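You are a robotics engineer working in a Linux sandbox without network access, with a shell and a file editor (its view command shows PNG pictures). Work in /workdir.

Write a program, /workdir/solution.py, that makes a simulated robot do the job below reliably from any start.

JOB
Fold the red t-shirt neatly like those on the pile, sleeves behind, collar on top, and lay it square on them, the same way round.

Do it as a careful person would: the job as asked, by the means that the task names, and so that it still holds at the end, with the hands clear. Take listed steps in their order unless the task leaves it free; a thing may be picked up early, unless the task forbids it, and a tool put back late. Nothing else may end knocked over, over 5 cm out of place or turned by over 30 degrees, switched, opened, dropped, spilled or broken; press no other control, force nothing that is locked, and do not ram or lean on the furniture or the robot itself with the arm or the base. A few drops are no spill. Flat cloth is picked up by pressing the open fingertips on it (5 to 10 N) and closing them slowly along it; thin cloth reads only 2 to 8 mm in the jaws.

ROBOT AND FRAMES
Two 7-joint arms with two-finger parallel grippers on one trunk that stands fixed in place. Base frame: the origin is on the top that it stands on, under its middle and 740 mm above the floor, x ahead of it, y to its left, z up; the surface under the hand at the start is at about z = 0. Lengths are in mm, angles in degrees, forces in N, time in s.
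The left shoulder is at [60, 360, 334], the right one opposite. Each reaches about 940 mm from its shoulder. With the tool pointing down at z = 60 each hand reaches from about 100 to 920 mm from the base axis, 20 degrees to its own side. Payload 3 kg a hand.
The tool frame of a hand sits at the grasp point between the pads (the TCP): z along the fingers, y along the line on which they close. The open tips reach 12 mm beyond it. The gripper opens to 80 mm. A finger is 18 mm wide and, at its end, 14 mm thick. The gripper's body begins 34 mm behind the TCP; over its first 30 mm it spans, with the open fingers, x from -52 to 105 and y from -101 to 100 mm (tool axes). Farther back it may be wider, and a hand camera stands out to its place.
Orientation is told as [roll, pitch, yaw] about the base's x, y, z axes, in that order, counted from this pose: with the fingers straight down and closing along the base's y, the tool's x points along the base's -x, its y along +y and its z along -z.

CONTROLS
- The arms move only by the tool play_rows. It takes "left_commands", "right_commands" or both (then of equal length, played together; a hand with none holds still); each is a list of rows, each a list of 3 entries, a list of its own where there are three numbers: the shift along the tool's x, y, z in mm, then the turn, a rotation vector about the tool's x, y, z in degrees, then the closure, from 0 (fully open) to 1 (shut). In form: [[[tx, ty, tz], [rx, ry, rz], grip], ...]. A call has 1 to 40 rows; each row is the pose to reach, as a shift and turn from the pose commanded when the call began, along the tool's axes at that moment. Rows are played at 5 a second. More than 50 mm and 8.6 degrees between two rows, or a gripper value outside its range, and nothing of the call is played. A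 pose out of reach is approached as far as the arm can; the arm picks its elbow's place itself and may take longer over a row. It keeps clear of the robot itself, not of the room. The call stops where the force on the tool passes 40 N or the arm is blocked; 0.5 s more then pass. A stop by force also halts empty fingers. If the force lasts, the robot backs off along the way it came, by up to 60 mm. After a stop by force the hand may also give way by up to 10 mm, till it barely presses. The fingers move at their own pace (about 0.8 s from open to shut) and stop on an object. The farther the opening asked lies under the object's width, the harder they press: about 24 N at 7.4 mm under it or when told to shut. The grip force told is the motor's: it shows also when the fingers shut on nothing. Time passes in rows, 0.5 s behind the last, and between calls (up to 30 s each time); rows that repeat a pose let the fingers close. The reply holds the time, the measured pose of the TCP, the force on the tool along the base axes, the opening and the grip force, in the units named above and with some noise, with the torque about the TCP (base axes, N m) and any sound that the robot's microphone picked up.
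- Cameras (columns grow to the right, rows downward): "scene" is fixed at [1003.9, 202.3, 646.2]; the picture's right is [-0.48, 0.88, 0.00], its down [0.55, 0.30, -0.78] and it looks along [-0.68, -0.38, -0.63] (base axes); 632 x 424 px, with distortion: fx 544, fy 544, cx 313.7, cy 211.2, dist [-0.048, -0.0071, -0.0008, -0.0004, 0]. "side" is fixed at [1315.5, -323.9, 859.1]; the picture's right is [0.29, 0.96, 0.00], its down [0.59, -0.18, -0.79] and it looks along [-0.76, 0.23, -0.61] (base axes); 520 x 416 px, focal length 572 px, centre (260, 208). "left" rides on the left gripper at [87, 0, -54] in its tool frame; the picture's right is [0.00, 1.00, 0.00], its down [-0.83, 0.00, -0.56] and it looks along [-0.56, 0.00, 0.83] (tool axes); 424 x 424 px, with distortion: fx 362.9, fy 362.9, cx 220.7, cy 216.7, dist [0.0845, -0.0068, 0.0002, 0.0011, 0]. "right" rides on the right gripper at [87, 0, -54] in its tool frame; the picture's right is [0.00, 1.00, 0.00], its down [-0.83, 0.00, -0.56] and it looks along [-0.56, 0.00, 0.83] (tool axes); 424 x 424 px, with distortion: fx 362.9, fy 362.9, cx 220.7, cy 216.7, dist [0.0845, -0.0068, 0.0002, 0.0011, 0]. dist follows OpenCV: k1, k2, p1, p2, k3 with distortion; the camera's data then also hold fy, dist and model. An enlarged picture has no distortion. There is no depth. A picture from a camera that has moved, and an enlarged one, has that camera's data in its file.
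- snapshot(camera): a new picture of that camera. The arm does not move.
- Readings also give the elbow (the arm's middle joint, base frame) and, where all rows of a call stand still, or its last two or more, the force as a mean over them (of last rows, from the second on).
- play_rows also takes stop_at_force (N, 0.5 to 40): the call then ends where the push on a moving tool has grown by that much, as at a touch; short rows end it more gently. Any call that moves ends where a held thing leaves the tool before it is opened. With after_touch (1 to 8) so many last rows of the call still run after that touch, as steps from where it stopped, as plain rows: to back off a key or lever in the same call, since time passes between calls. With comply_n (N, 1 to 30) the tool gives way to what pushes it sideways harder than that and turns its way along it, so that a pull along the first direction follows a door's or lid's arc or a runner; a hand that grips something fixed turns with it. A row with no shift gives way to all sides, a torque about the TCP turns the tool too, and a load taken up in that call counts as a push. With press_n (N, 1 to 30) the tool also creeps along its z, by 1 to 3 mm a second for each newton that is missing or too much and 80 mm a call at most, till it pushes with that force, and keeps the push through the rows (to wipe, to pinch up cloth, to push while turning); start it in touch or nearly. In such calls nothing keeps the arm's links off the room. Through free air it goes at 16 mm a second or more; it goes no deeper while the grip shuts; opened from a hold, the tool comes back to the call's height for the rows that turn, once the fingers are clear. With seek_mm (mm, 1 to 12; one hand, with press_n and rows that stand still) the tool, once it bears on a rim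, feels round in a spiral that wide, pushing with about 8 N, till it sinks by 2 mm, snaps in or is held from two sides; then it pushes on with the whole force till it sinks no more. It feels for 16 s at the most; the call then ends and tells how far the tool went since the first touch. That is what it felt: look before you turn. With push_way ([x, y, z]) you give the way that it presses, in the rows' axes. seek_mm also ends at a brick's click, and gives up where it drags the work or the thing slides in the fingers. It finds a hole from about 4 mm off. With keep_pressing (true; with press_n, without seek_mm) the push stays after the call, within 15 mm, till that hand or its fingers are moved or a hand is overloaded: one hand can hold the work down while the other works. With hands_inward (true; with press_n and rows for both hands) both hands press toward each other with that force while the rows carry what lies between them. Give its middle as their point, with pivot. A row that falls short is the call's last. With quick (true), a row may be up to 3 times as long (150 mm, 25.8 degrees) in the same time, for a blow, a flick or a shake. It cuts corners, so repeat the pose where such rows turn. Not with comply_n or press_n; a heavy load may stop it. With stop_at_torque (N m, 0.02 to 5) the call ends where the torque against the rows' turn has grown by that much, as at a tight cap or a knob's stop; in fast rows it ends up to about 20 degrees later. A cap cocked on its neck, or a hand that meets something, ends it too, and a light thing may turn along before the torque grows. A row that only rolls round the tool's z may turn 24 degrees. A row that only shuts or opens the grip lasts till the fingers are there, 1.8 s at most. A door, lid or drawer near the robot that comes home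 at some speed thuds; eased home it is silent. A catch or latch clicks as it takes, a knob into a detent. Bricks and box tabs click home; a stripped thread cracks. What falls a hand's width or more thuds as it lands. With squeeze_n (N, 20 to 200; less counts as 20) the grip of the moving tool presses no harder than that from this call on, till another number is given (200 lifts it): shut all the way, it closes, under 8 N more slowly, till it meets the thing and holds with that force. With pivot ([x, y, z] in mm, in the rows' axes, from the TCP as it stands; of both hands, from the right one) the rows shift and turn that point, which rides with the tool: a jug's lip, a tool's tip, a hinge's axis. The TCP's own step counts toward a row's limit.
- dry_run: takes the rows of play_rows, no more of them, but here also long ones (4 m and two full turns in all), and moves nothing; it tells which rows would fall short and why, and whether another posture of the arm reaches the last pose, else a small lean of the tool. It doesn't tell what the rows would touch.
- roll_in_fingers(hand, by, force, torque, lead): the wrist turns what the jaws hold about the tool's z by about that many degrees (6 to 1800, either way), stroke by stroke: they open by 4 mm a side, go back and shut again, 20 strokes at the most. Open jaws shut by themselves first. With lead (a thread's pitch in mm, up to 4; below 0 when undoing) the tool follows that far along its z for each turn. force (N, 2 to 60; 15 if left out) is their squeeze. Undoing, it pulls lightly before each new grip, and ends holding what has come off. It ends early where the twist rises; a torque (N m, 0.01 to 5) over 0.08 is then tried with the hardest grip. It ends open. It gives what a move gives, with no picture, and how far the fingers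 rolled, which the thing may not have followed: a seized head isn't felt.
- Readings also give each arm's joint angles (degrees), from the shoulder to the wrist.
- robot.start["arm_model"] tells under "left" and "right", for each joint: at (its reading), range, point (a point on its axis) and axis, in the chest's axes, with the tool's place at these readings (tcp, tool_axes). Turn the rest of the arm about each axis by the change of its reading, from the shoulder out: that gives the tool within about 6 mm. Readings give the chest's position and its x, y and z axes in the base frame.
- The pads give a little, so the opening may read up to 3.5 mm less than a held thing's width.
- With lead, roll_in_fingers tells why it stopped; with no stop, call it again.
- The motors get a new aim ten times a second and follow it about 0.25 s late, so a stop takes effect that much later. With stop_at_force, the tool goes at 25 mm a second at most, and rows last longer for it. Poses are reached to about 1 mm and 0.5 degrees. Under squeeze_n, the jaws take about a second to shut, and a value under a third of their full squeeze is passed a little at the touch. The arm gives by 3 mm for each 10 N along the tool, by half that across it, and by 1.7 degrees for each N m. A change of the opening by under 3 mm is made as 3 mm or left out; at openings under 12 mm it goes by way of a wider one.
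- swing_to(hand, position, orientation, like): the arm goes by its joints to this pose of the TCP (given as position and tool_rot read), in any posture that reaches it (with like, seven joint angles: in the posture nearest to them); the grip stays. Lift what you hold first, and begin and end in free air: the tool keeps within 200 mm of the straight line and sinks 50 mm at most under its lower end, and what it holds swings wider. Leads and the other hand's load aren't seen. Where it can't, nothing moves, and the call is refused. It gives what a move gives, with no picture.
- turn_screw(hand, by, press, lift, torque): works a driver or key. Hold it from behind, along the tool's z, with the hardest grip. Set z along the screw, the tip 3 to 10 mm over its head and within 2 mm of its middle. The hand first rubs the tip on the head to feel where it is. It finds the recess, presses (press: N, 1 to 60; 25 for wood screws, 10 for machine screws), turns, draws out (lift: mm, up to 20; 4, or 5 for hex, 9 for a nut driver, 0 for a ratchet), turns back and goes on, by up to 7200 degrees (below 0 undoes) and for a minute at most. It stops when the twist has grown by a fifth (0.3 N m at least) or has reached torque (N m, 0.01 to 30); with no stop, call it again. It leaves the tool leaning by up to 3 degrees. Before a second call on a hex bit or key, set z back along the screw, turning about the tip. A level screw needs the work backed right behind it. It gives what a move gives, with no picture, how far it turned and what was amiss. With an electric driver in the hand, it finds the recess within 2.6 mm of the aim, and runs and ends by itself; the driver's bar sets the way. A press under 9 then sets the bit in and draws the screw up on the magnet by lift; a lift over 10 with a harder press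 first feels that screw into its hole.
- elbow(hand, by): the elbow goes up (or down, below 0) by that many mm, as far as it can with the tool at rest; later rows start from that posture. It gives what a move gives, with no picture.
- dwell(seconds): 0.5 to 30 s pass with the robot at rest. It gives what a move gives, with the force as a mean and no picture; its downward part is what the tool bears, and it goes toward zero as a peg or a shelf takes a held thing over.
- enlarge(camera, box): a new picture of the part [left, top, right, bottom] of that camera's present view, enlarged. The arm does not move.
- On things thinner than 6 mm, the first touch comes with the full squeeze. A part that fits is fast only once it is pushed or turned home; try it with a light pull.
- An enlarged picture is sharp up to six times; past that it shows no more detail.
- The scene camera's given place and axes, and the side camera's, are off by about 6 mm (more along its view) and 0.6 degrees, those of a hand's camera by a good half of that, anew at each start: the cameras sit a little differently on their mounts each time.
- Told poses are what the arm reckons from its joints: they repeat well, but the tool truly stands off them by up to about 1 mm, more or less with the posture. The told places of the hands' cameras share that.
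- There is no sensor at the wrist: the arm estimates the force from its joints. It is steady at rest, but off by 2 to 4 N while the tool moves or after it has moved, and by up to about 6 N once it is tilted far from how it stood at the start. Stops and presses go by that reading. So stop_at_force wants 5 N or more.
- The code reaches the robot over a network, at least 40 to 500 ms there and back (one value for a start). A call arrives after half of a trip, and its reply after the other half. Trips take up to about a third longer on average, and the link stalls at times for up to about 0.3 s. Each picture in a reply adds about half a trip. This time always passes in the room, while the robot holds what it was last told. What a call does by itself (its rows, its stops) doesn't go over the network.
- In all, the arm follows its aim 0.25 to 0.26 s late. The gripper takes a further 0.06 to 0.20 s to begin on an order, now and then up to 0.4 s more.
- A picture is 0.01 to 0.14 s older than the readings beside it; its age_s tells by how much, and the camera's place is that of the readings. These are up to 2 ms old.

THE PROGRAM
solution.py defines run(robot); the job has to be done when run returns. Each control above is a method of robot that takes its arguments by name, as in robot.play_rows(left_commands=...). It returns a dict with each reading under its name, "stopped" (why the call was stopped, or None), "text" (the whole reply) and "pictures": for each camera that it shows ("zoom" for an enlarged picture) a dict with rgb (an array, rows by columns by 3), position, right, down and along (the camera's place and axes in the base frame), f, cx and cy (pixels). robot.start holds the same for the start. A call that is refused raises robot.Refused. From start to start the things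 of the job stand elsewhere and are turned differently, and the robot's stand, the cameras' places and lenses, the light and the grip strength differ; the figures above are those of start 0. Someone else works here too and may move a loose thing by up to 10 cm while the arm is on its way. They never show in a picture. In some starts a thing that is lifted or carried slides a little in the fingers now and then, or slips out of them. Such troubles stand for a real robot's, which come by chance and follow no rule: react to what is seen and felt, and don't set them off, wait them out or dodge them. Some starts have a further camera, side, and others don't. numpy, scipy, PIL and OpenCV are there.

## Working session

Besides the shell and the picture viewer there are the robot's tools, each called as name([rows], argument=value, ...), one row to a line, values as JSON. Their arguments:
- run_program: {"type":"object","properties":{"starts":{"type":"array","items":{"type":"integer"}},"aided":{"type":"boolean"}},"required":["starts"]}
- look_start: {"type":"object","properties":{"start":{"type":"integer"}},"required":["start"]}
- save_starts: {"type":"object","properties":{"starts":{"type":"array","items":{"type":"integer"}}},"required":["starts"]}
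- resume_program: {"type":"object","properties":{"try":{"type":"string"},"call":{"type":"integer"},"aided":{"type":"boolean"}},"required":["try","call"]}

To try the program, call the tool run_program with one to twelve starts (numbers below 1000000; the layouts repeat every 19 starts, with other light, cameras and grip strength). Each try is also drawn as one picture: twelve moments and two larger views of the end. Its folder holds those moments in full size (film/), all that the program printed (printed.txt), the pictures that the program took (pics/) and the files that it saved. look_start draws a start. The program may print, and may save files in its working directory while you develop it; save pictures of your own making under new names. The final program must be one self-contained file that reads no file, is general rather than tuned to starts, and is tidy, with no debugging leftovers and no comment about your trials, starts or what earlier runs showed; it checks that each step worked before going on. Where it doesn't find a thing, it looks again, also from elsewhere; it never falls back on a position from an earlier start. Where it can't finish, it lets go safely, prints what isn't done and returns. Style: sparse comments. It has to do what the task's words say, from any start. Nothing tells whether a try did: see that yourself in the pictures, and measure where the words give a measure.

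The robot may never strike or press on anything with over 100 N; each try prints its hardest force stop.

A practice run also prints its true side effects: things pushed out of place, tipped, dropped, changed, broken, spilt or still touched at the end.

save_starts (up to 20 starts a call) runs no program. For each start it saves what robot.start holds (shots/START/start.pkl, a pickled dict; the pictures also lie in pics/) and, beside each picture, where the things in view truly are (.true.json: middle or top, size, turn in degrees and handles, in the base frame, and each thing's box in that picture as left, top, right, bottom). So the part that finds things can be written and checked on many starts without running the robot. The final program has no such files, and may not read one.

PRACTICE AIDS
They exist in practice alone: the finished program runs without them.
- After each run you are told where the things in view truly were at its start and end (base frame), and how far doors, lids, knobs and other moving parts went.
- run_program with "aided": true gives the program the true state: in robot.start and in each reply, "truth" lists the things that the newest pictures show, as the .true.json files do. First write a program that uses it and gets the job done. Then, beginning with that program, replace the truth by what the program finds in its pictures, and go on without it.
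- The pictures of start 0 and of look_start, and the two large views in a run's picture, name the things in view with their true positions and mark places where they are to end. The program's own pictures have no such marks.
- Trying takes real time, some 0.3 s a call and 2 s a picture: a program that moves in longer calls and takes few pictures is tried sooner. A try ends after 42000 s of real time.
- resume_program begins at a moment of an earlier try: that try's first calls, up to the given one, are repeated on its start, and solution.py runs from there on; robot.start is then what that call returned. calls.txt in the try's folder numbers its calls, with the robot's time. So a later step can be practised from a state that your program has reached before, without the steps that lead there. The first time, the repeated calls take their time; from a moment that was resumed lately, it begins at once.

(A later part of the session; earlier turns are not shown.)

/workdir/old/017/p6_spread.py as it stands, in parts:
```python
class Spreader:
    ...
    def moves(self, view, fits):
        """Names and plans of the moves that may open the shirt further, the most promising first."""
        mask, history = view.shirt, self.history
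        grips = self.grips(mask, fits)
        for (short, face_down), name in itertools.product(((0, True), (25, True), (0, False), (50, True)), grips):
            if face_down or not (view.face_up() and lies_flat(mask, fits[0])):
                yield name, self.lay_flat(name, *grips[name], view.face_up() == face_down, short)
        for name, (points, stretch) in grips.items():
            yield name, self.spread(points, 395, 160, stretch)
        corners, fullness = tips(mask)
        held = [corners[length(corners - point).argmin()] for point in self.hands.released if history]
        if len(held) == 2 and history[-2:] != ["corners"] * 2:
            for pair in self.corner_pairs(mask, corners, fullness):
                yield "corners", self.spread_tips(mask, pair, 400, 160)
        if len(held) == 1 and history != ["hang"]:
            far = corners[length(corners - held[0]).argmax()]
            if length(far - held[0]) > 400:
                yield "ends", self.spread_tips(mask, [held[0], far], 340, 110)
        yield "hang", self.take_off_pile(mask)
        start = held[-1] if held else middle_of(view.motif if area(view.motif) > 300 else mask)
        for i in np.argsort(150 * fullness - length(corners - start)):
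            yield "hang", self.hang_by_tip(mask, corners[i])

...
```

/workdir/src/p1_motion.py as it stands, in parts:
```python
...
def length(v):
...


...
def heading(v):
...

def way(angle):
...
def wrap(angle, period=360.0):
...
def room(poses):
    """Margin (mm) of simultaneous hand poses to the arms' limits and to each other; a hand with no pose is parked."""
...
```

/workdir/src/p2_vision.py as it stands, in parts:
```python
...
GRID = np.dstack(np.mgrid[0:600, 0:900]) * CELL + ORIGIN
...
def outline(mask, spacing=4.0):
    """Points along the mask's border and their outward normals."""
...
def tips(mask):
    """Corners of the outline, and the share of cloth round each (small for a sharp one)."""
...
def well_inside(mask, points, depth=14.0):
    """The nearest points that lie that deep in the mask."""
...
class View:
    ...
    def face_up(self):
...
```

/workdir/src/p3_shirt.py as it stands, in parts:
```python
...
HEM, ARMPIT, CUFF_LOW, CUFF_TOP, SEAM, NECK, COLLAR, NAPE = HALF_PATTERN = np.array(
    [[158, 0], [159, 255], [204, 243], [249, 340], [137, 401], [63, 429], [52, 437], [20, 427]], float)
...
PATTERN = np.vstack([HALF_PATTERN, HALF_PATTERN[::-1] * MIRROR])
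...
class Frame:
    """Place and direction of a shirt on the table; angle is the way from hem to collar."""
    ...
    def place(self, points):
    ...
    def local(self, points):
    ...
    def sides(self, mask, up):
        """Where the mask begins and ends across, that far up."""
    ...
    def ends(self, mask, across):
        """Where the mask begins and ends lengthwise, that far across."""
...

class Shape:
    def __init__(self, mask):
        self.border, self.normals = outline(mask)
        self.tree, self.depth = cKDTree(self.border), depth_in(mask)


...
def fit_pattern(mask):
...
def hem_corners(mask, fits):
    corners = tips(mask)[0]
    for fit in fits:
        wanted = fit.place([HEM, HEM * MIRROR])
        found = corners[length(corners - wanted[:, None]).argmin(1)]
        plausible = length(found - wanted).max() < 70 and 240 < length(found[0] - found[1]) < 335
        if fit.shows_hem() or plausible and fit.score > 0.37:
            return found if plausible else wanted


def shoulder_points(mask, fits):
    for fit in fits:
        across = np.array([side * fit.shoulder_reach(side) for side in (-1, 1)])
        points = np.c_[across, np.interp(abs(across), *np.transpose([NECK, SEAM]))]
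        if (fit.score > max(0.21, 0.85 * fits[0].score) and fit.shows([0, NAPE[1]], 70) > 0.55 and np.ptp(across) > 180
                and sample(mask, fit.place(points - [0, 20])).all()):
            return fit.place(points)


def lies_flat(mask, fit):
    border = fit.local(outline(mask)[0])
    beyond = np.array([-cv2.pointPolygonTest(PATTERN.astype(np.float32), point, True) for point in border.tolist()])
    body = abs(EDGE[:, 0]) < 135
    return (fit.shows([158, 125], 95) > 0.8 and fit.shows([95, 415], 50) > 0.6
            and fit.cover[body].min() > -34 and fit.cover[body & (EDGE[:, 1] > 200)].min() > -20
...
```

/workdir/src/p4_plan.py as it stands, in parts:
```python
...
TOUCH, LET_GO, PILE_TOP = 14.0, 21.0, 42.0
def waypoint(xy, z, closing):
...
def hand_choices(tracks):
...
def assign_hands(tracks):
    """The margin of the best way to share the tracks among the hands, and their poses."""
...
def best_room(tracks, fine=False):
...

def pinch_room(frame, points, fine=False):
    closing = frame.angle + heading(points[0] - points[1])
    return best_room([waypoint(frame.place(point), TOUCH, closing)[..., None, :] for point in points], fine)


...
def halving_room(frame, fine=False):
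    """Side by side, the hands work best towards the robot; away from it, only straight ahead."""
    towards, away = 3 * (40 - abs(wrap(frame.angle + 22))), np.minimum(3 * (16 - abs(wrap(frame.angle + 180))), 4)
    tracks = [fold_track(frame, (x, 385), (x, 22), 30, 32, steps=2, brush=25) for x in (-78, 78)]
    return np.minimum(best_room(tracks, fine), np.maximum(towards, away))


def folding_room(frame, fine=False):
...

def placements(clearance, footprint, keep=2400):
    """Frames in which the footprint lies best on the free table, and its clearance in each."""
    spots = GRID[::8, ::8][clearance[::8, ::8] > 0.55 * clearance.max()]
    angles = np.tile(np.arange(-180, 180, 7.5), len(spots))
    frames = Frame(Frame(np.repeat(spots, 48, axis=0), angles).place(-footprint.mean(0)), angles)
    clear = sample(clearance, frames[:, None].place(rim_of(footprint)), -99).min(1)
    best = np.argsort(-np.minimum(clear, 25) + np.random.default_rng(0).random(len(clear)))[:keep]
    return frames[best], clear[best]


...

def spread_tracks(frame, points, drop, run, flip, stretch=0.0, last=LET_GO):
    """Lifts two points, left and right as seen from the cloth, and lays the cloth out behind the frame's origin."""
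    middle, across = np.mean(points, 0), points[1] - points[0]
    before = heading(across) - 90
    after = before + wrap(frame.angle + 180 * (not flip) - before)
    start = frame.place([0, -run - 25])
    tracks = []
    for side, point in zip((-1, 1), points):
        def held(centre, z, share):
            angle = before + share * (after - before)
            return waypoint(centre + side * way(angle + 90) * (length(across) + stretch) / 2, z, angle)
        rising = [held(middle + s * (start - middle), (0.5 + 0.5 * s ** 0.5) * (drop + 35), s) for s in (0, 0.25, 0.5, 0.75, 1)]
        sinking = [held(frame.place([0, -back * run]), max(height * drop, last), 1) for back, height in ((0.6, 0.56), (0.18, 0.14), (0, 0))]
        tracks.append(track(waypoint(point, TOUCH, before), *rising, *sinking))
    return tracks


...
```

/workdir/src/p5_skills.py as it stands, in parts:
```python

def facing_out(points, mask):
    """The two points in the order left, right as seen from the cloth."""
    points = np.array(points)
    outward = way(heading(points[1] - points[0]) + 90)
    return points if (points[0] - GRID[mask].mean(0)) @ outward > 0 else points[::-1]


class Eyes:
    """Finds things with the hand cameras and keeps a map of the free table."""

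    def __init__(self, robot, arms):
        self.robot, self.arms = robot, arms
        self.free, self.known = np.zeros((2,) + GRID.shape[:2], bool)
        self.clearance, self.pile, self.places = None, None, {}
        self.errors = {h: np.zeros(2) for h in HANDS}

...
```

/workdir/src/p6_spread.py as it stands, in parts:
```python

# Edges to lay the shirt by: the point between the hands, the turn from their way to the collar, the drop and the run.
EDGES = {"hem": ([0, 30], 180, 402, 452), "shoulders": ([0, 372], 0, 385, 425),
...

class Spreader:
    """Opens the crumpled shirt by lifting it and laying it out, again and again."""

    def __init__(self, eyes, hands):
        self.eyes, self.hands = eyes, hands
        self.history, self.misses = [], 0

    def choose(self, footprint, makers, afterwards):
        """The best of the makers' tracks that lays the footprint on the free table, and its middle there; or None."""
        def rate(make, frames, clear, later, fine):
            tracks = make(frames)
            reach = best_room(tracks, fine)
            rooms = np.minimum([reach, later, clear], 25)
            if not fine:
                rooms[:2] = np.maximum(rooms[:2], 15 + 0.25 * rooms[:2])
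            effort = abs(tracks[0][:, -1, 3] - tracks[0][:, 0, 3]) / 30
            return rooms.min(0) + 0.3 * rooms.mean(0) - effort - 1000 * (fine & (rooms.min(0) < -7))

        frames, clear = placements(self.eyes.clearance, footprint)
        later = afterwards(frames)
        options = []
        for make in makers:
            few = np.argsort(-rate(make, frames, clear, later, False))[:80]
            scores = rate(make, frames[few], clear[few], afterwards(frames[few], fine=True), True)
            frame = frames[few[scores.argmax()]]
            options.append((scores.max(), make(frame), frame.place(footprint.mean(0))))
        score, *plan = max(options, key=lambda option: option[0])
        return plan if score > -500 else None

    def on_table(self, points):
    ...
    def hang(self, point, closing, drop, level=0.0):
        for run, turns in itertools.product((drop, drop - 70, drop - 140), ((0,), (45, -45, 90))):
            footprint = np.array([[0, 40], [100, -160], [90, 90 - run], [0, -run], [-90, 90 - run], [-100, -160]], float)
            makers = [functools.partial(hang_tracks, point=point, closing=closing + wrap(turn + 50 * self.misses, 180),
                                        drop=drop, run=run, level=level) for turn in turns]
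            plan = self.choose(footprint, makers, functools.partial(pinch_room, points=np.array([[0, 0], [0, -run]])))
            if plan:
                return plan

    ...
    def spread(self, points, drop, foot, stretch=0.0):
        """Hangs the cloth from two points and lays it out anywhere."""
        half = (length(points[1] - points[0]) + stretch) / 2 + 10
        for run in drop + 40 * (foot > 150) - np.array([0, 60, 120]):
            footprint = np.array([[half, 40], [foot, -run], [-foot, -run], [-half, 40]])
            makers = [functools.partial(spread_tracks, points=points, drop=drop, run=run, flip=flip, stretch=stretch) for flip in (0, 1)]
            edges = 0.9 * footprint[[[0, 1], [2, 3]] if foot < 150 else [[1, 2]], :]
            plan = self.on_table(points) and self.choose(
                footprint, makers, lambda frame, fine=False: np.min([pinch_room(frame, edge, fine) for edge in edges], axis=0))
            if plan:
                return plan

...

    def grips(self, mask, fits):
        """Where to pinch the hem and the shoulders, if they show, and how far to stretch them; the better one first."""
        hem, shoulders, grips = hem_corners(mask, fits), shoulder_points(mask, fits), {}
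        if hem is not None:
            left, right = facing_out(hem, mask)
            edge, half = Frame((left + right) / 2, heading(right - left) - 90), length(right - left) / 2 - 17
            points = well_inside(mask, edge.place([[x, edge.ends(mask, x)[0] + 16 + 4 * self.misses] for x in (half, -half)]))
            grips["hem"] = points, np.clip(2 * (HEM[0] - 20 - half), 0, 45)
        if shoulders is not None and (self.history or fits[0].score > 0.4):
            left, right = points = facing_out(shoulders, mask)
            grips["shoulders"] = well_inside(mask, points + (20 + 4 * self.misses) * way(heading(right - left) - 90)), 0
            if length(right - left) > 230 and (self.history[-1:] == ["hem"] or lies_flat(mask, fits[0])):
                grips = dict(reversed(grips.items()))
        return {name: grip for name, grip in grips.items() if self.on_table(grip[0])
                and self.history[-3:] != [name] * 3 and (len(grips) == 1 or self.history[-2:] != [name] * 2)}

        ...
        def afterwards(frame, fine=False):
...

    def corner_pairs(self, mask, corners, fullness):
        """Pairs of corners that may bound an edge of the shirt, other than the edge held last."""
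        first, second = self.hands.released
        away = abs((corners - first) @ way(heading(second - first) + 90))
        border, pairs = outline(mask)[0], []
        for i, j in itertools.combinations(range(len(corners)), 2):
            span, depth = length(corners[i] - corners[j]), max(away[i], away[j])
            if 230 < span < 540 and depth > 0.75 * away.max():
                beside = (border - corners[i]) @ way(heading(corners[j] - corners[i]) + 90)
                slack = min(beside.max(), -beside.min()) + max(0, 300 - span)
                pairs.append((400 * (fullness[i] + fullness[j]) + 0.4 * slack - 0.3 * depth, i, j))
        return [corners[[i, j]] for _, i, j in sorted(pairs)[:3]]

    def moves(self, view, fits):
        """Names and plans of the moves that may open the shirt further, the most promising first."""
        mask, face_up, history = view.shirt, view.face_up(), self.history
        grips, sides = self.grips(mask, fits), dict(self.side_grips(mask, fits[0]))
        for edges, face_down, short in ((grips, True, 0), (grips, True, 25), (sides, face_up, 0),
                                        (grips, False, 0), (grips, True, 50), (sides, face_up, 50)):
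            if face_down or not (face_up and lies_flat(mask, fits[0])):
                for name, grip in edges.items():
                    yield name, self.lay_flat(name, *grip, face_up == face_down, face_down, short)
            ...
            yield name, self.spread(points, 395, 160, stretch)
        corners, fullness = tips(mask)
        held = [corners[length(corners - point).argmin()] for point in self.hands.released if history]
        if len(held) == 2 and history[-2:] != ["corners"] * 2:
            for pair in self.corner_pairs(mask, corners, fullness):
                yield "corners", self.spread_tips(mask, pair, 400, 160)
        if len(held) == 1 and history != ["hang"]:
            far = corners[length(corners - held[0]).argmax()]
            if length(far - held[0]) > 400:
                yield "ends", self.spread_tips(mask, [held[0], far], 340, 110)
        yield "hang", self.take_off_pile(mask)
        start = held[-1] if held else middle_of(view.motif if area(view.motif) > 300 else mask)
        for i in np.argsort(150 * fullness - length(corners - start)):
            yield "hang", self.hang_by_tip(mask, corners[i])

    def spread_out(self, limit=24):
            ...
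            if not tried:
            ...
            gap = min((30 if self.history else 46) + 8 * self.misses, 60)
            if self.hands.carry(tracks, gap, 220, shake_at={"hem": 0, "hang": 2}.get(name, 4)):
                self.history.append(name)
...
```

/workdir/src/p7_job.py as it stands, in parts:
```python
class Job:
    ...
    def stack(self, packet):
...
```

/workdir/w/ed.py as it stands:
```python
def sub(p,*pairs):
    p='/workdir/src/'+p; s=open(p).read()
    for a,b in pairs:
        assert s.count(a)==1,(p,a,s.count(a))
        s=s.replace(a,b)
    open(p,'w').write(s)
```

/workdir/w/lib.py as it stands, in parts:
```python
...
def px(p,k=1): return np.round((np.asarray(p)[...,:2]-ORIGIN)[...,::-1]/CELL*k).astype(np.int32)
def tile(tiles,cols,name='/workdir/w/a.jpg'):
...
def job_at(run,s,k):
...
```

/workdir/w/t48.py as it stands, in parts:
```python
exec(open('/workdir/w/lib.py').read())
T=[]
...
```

View /workdir/w/a.jpg

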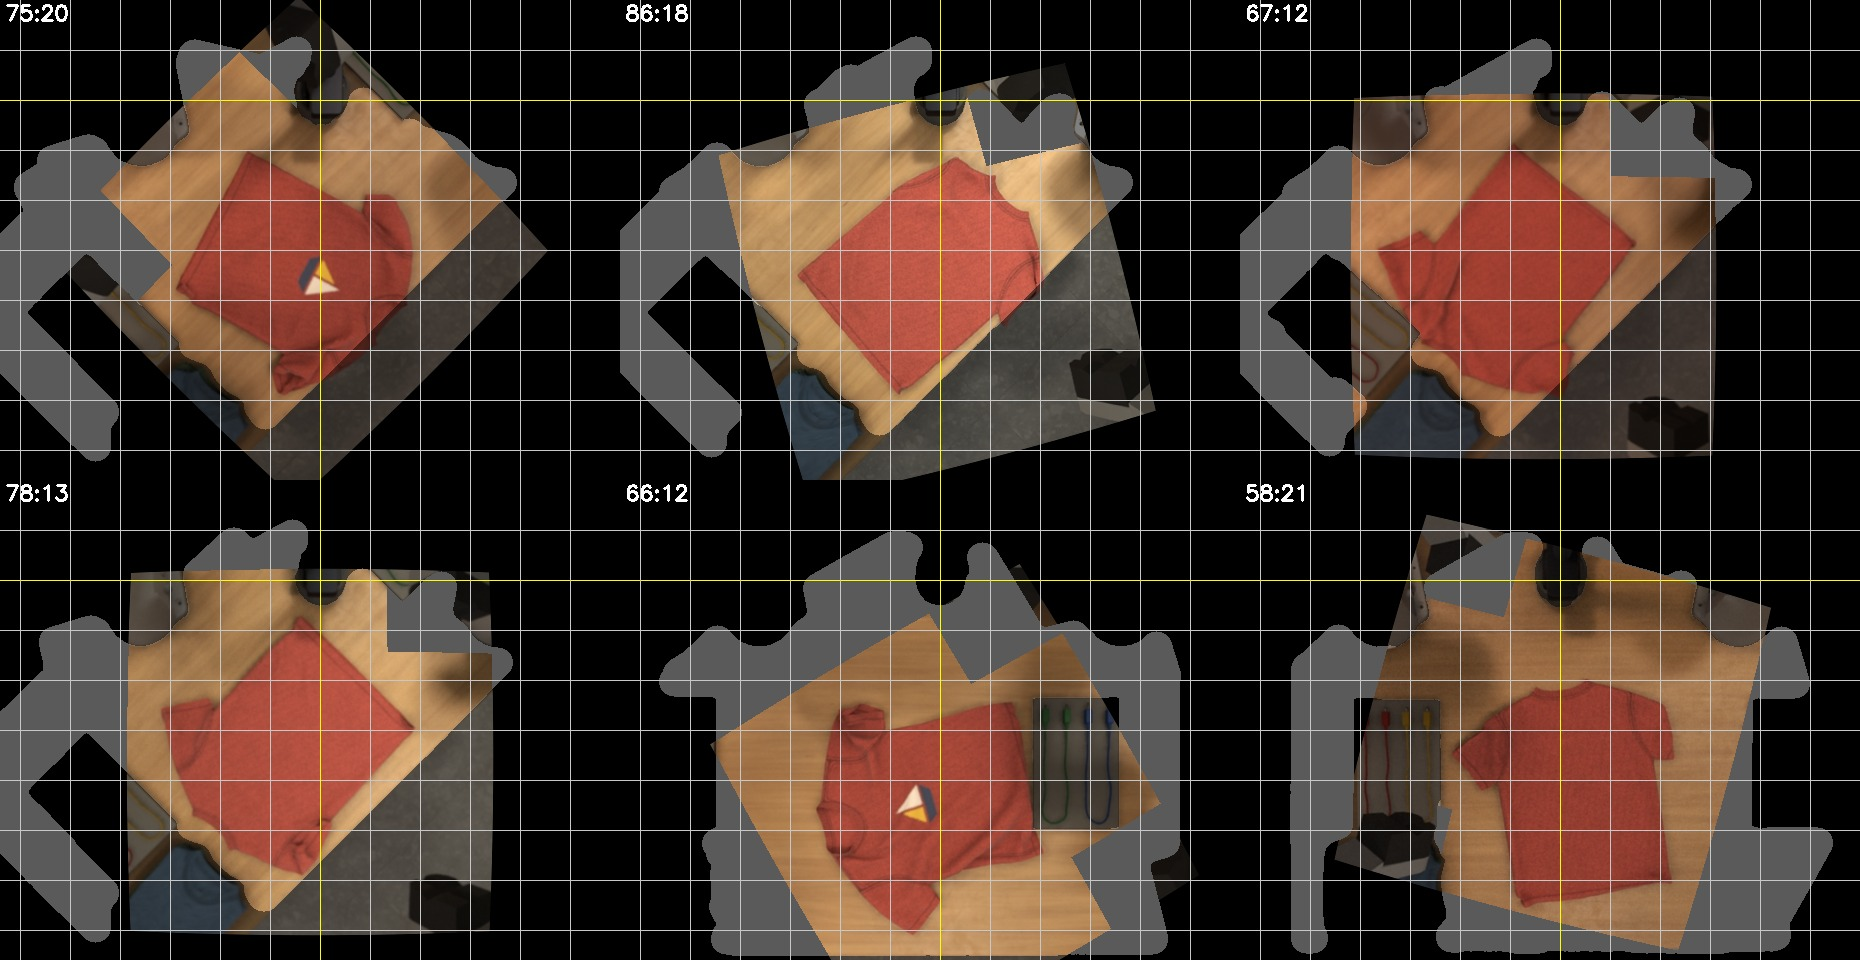

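```bash
cd /workdir; cat > /tmp/e2.py <<'EOF'
exec(open('/workdir/w/ed.py').read())
sub('p3_shirt.py',
 ('''            return found if plausible else wanted
''','''            return found if plausible else wanted
    return straight_hem(mask)


def straight_hem(mask):
    """Two sharp corners with a straight edge between them and a shirt's length and width of cloth behind it."""
    (corners, fullness), border, options = tips(mask), outline(mask)[0], []
    for pair in itertools.combinations(corners[fullness < 0.355], 2):
        span, edge = length(pair[0] - pair[1]), edge_frame(pair, mask)
        depths = edge.local(border)[:, 1]
        if 205 < span < 330 and depths.min() > -23 and 345 < depths.max() < 432:
            dent = max(edge.ends(mask, x)[0] for x in np.linspace(-0.4, 0.4, 9) * span)
            near, far = edge.sides(mask, 80), edge.sides(mask, 160)
            if dent < 20 and 245 < np.ptp(near) < 320 and np.ptp(far) < 325 and abs(far.mean()) < 40:
                options.append((dent - depths.min() - span / 10, np.array(pair)))
    return min(options, key=lambda option: option[0], default=[0, None])[1]
'''),
 ('''class Shape:
''','''def facing_out(points, mask):
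    """The two points in the order left, right as seen from the cloth."""
    points = np.array(points)
    outward = way(heading(points[1] - points[0]) + 90)
    return points if (points[0] - GRID[mask].mean(0)) @ outward > 0 else points[::-1]


def edge_frame(points, mask):
    """The frame midway between two points of the border that looks into the cloth."""
    left, right = facing_out(points, mask)
    return Frame((left + right) / 2, heading(right - left) - 90)


class Shape:
'''))
sub('p5_skills.py',
 ('''def facing_out(points, mask):
    """The two points in the order left, right as seen from the cloth."""
    points = np.array(points)
    outward = way(heading(points[1] - points[0]) + 90)
    return points if (points[0] - GRID[mask].mean(0)) @ outward > 0 else points[::-1]


''',''))
sub('p4_plan.py',
 ('''    """Side by side, the hands work best towards the robot; away from it, only straight ahead."""
    towards, away = 3 * (40 - abs(wrap(frame.angle + 22))), np.minimum(3 * (16 - abs(wrap(frame.angle + 180))), 4)
''','''    """Side by side, the hands only work well towards the robot."""
'''),
 ("np.maximum(towards, away))","3 * (40 - abs(wrap(frame.angle + 22))))"),
 ('''def pinch_room(frame, points, fine=False):
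    closing = frame.angle + heading(points[0] - points[1])
    return best_room([waypoint(frame.place(point), TOUCH, closing)[..., None, :] for point in points], fine)
''','''def pinch_tracks(frame, points):
    closing = frame.angle + heading(points[0] - points[1])
    return [np.stack([waypoint(frame.place(point), z, closing) for z in (TOUCH, 220)], -2) for point in points]


def swapping_room(frame, points):
    """Margin of a pinch at the two points, whichever hand takes which."""
    rooms = np.array([room(poses).min(-1) for poses, _ in hand_choices(pinch_tracks(frame, points))])
    return np.min([choices.max(0) for choices in np.split(rooms, 2)], axis=0)
'''),
 ('''def spread_tracks(frame, points, drop, run, flip, stretch=0.0, last=LET_GO):
    """Lifts two points, left and right as seen from the cloth, and lays the cloth out behind the frame's origin."""
''','''def spread_tracks(frame, points, drop, run, flip, stretch=0.0, slack=0.0):
    """Lifts two points, left and right as seen from the cloth, and lays the cloth out behind the frame's origin."""
'''),
 ("max(height * drop, last), 1) for back","max(height * (drop - slack), LET_GO), 1)\n                   for back"),
 ('''def placements(clearance, footprint, keep=2400):
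    """Frames in which the footprint lies best on the free table, and its clearance in each."""
    spots = GRID[::8, ::8][clearance[::8, ::8] > 0.55 * clearance.max()]
    angles = np.tile(np.arange(-180, 180, 7.5), len(spots))
    frames = Frame(Frame(np.repeat(spots, 48, axis=0), angles).place(-footprint.mean(0)), angles)
''','''def placements(clearance, footprint, angles, keep=2400):
    """Frames in which the footprint lies best on the free table, and its clearance in each."""
    spots = GRID[::8, ::8][clearance[::8, ::8] > 0.55 * clearance.max()]
    spots, angles = np.repeat(spots, len(angles), axis=0), np.tile(angles, len(spots))
    frames = Frame(Frame(spots, angles).place(-footprint.mean(0)), angles)
'''))
s=open('/workdir/src/p6_spread.py').read()
a=s.index('# Edges to lay'); b=s.index('class Spreader')
s=s[:a]+s[b:]
a=s.index('    def grips('); b=s.index('    def corner_pairs')
s=s[:a]+'''    def hem_grip(self, mask, corners):
        """Where to pinch the hem, and how far to stretch it."""
        edge, half = edge_frame(corners, mask), length(corners[0] - corners[1]) / 2 - 17
        points = edge.place([[x, edge.ends(mask, x)[0] + 16 + 4 * self.misses] for x in (half, -half)])
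        return well_inside(mask, points), np.clip(2 * (HEM[0] - 20 - half), 0, 100)

    def lay_flat(self, points, stretch, flip, short):
        """Holds the shirt by its hem and lays it face down where it can be folded."""
        run = 452 - short
        footprint = [0, 30] - np.clip(PATTERN, [-195, 0], [195, run + 30]) + (PATTERN[:, 1:] == 0) * [0, 12]
        make = functools.partial(spread_tracks, points=points, drop=402, run=run, flip=flip, stretch=stretch)
        return self.on_table(points) and self.choose(
            footprint, [make], lambda frame, fine: folding_room(Frame(frame.place([0, 30]), frame.angle + 180), fine), np.arange(116, 200, 4))

    def swap_hands(self, points, stretch, flip):
        """Sets the hem down, face down, where either hand can take either corner."""
        half = (length(points[1] - points[0]) + stretch) / 2
        footprint = np.array([[half + 17, 40], [180, -200], [-180, -200], [-half - 17, 40]])
        make = functools.partial(spread_tracks, points=points, drop=360, run=150, flip=flip, stretch=stretch, slack=250)
        return self.on_table(points) and self.choose(
            footprint, [make], lambda frame, _: swapping_room(frame, np.array([[half, 0], [-half, 0]])), np.r_[-110:-69:5, 70:111:5])

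    def spread_shoulders(self, mask, points):
        inside = (20 + 4 * self.misses) * edge_frame(points, mask).up
        return self.spread(well_inside(mask, facing_out(points, mask) + inside), 395, 160)

'''+s[b:]
a=s.index("        grips, sides = self.grips("); b=s.index('        if len(held) == 2 and history[-2:] != ["corners"]')
s=s[:a]+'''        corners, fullness = tips(mask)
        held = [corners[length(corners - point).argmin()] for point in self.hands.released if history]
        swapped = history[-1:] == ["swap"] and len(held) == 2 and 240 < length(held[0] - held[1]) < 350
        hem, shoulders = held if swapped else hem_corners(mask, fits), shoulder_points(mask, fits)
        if hem is not None and history[-2:] != ["hem"] * 2 and (len(history) < 4 or set(history[-4:]) - {"hem", "swap"}):
            grip = *self.hem_grip(mask, hem), view.face_up() and not swapped
            yield "hem", self.lay_flat(*grip, 0) or self.lay_flat(*grip, 25)
            yield "swap", not swapped and self.swap_hands(*grip)
            yield "hem", self.lay_flat(*grip, 50)
        if shoulders is not None and history[-2:] != ["shoulders"] * 2 and (history or fits[0].score > 0.4):
            yield "shoulders", self.spread_shoulders(mask, shoulders)
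'''+s[b:]
open('/workdir/src/p6_spread.py','w').write(s)
sub('p6_spread.py',
 ("mask, face_up, history = view.shirt, view.face_up(), self.history","mask, history = view.shirt, self.history"),
 ("def choose(self, footprint, makers, afterwards):","def choose(self, footprint, makers, afterwards, angles=np.arange(-180, 180, 7.5)):"),
 ("placements(self.eyes.clearance, footprint)","placements(self.eyes.clearance, footprint, angles)"),
 ("later = afterwards(frames)","later = afterwards(frames, False)"),
 ("afterwards(frames[few], fine=True)","afterwards(frames[few], True)"),
 ("functools.partial(pinch_room, points=np.array([[0, 0], [0, -run]])))","functools.partial(pinch_room, edges=np.array([[[0, 0], [0, -run]]])))"),
 ('''            plan = self.on_table(points) and self.choose(
                footprint, makers, lambda frame, fine=False: np.min([pinch_room(frame, edge, fine) for edge in edges], axis=0))
''','''            plan = self.on_table(points) and self.choose(footprint, makers, functools.partial(pinch_room, edges=edges))
'''),
 ('{"hem": 0, "hang": 2}','{"hem": 0, "swap": 0, "hang": 2}'))
sub('p4_plan.py',('''def swapping_room(''','''def pinch_room(frame, fine, edges):
    return np.min([best_room(pinch_tracks(frame, points), fine) for points in edges], axis=0)


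def swapping_room('''))
EOF
python /tmp/e2.py; cat > w/t24.py <<'EOF'
exec(open('/workdir/w/lib.py').read())
import time
T=[]; run=sys.argv[1]
for a in sys.argv[2:]:
    if '/' in a: run,a=a.split('/')
    s,k=map(int,a.split(':'))
    j,v,o=job_at(run,s,k); fits=fit_pattern(v.shirt); t=time.time(); L=[]
    orig=j.sp.lay_flat
    def lf(points,stretch,flip,short):
        p=orig(points,stretch,flip,short); L.append(f"{'F'*int(flip)}{short}{'+' if p else '-'}"); return p
    j.sp.lay_flat=lf
    name,(tr,mid)=next(m for m in j.sp.moves(v,fits) if m[1])
    def show(tr):
        m,paths=assign_hands(tr); return round(m),{h[0]:p[[0,-2],:4].round().astype(int).tolist() for h,p in paths.items()}
    print(a,'flat',lies_flat(v.shirt,fits[0]),'up',v.face_up(),round(wrap(fits[0].angle)),round(fits[0].score,2),' '.join(L),name,*show(tr),round(time.time()-t))
    im=np.ascontiguousarray(v.rgb[:,:,::-1]); im[(j.eyes.clearance<0)]//=2; im[(j.eyes.clearance>0)&~v.seen]=60
    for q in tr: cv2.polylines(im,[px(q)],False,(255,255,255),1); cv2.circle(im,tuple(map(int,px(q[0]))),5,(255,255,255),2); cv2.circle(im,tuple(map(int,px(q[-2]))),5,(0,255,0),2)
    if name=='swap':
        P=np.array([q[-2,:2] for q in tr]); body=P.mean(0)+5*(tr[0][-2]-tr[0][-1])[:2]
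        P=facing_out(P,length(GRID-body)<30); L.clear(); p=lf(P,0,False,0) or lf(P,0,False,25) or lf(P,0,False,50)
        print('     then',L,p and show(p[0]))
        for q in (p[0] if p else []): cv2.polylines(im,[px(q)],False,(255,255,0),1)
    im=im[50:500,150:700].copy(); cv2.putText(im,a+name,(5,20),0,.7,(255,255,255),2); T.append(cv2.resize(im,None,fx=.8,fy=.8))
tile(T,4)
EOF
python w/t24.py 025 86:18 58:21 75:20 86:13 75:17 75:13 57:10 57:12 66:9 66:12 74:9 89:12 016/29:14 37:10 40:17 017/48:12 56:19 59:13 30:10 34:10
```

```text
86:18 flat False up False 130 0.56 0+ hem 5 {'r': [[560, -86, 14, 217], [108, -49, 21, 34]], 'l': [[354, -260, 14, 34], [298, 149, 21, -128]]} 4
58:21 flat True up False -173 0.5 0- 25- swap 19 {'l': [[588, 200, 14, -81], [174, 60, 21, 0]], 'r': [[630, -58, 14, 99], [450, 60, 21, 180]]} 7
     then ['0+'] (28, {'r': [[174, 60, 14, 0], [267, -142, 21, 90]], 'l': [[450, 60, 14, -180], [267, 134, 21, -90]]})
75:20 flat False up True 61 0.51 F0- F25- swap 14 {'r': [[368, -266, 14, -28], [477, -45, 21, -10]], 'l': [[126, -140, 14, -214], [207, 3, 21, -190]]} 9
     then ['0+'] (7, {'r': [[207, 3, 14, -10], [107, -49, 21, 34]], 'l': [[477, -45, 14, -190], [298, 149, 21, -128]]})
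86:13 flat False up False -21 0.48 0- 25- 50- corners 5 {'r': [[354, -314, 14, 146], [400, -278, 21, 45]], 'l': [[116, -156, 14, -46], [602, -76, 21, -135]]} 28
75:17 flat False up False -26 0.49 0- 25- 50- shoulders 14 {'l': [[526, -60, 14, -110], [573, -67, 21, -128]], 'r': [[462, -232, 14, 70], [461, -213, 21, 52]]} 13
75:13 flat False up False -8 0.23  corners -5 {'r': [[296, -278, 14, -22], [315, -359, 21, -42]], 'l': [[76, -144, 14, -43], [133, -177, 21, -57]]} 9
57:10 flat False up False 18 0.27 0+ hem 19 {'r': [[306, -148, 14, 104], [318, -135, 21, 102]], 'l': [[252, 68, 14, -76], [260, 136, 21, -78]]} 4
57:12 flat False up False 151 0.28 0+ hem 11 {'r': [[256, -178, 14, 95], [242, -90, 21, 86]], 'l': [[270, 24, 14, -94], [261, 185, 21, -94]]} 3
66:9 flat False up False 164 0.34 0- 25- swap 19 {'l': [[696, -26, 14, -106], [174, 60, 21, 0]], 'r': [[634, -236, 14, 74], [450, 60, 21, 180]]} 12
     then ['0+'] (24, {'r': [[174, 60, 14, 0], [245, -144, 21, 78]], 'l': [[450, 60, 14, -180], [302, 126, 21, -102]]})
66:12 flat False up True -74 0.51 F0+ hem 19 {'l': [[266, 132, 14, 17], [261, 106, 21, -94]], 'r': [[532, 182, 14, 191], [242, -170, 21, 86]]} 2
74:9 flat False up False 113 0.28 0+ hem 17 {'r': [[168, -102, 14, 49], [205, -132, 21, 70]], 'l': [[334, 92, 14, 49], [299, 127, 21, 61]]} 3
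89:12 flat True up False 179 0.61 0- 25- swap 20 {'l': [[636, 98, 14, -90], [206, 76, 21, 0]], 'r': [[634, -168, 14, 90], [482, 76, 21, 180]]} 8
     then ['0+'] (22, {'r': [[206, 76, 14, 0], [205, -132, 21, 70]], 'l': [[482, 76, 14, -180], [299, 127, 21, -110]]})
29:14 flat True up False 136 0.59 0- 25- swap 18 {'l': [[570, -126, 14, -133], [219, 3, 21, -10]], 'r': [[376, -332, 14, 47], [497, -46, 21, 170]]} 8
     then ['0+'] (2, {'r': [[219, 3, 14, -10], [115, -73, 21, 38]], 'l': [[497, -46, 14, -190], [297, 144, 21, -130]]})
37:10 flat True up False 130 0.44 0+ hem 5 {'r': [[566, -130, 14, 219], [108, -49, 21, 34]], 'l': [[370, -312, 14, 40], [298, 149, 21, -128]]} 5
40:17 flat True up False 136 0.68 0- 25- swap 18 {'l': [[592, -102, 14, -134], [165, 56, 21, -5]], 'r': [[400, -302, 14, 46], [441, 32, 21, 175]]} 8
     then ['0+'] (5, {'r': [[165, 56, 14, -5], [107, -50, 21, 34]], 'l': [[441, 32, 14, -185], [299, 150, 21, -130]]})
48:12 flat True up False 128 0.48 0+ hem 5 {'r': [[540, -148, 14, 218], [107, -50, 21, 34]], 'l': [[326, -318, 14, 35], [299, 150, 21, -130]]} 3
56:19 flat True up False 130 0.66 0+ hem 6 {'r': [[560, -130, 14, 220], [107, -50, 21, 34]], 'l': [[348, -308, 14, 37], [299, 150, 21, -130]]} 3
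59:13 flat True up False 128 0.66 0+ hem 6 {'r': [[560, -142, 14, 218], [107, -50, 21, 34]], 'l': [[344, -312, 14, 38], [299, 150, 21, -130]]} 3
30:10 flat True up False -136 0.55 0- 25- swap 19 {'l': [[486, 212, 14, -45], [181, 88, 21, -5]], 'r': [[676, 24, 14, 135], [457, 64, 21, 175]]} 7
     then ['0+'] (18, {'r': [[181, 88, 14, -5], [155, -1, 21, 46]], 'l': [[457, 64, 14, -185], [347, 197, 21, -134]]})
34:10 flat True up False 120 0.58 0+ hem 16 {'r': [[604, -152, 14, 209], [286, -184, 21, 102]], 'l': [[360, -290, 14, 29], [228, 90, 21, -78]]} 2
```

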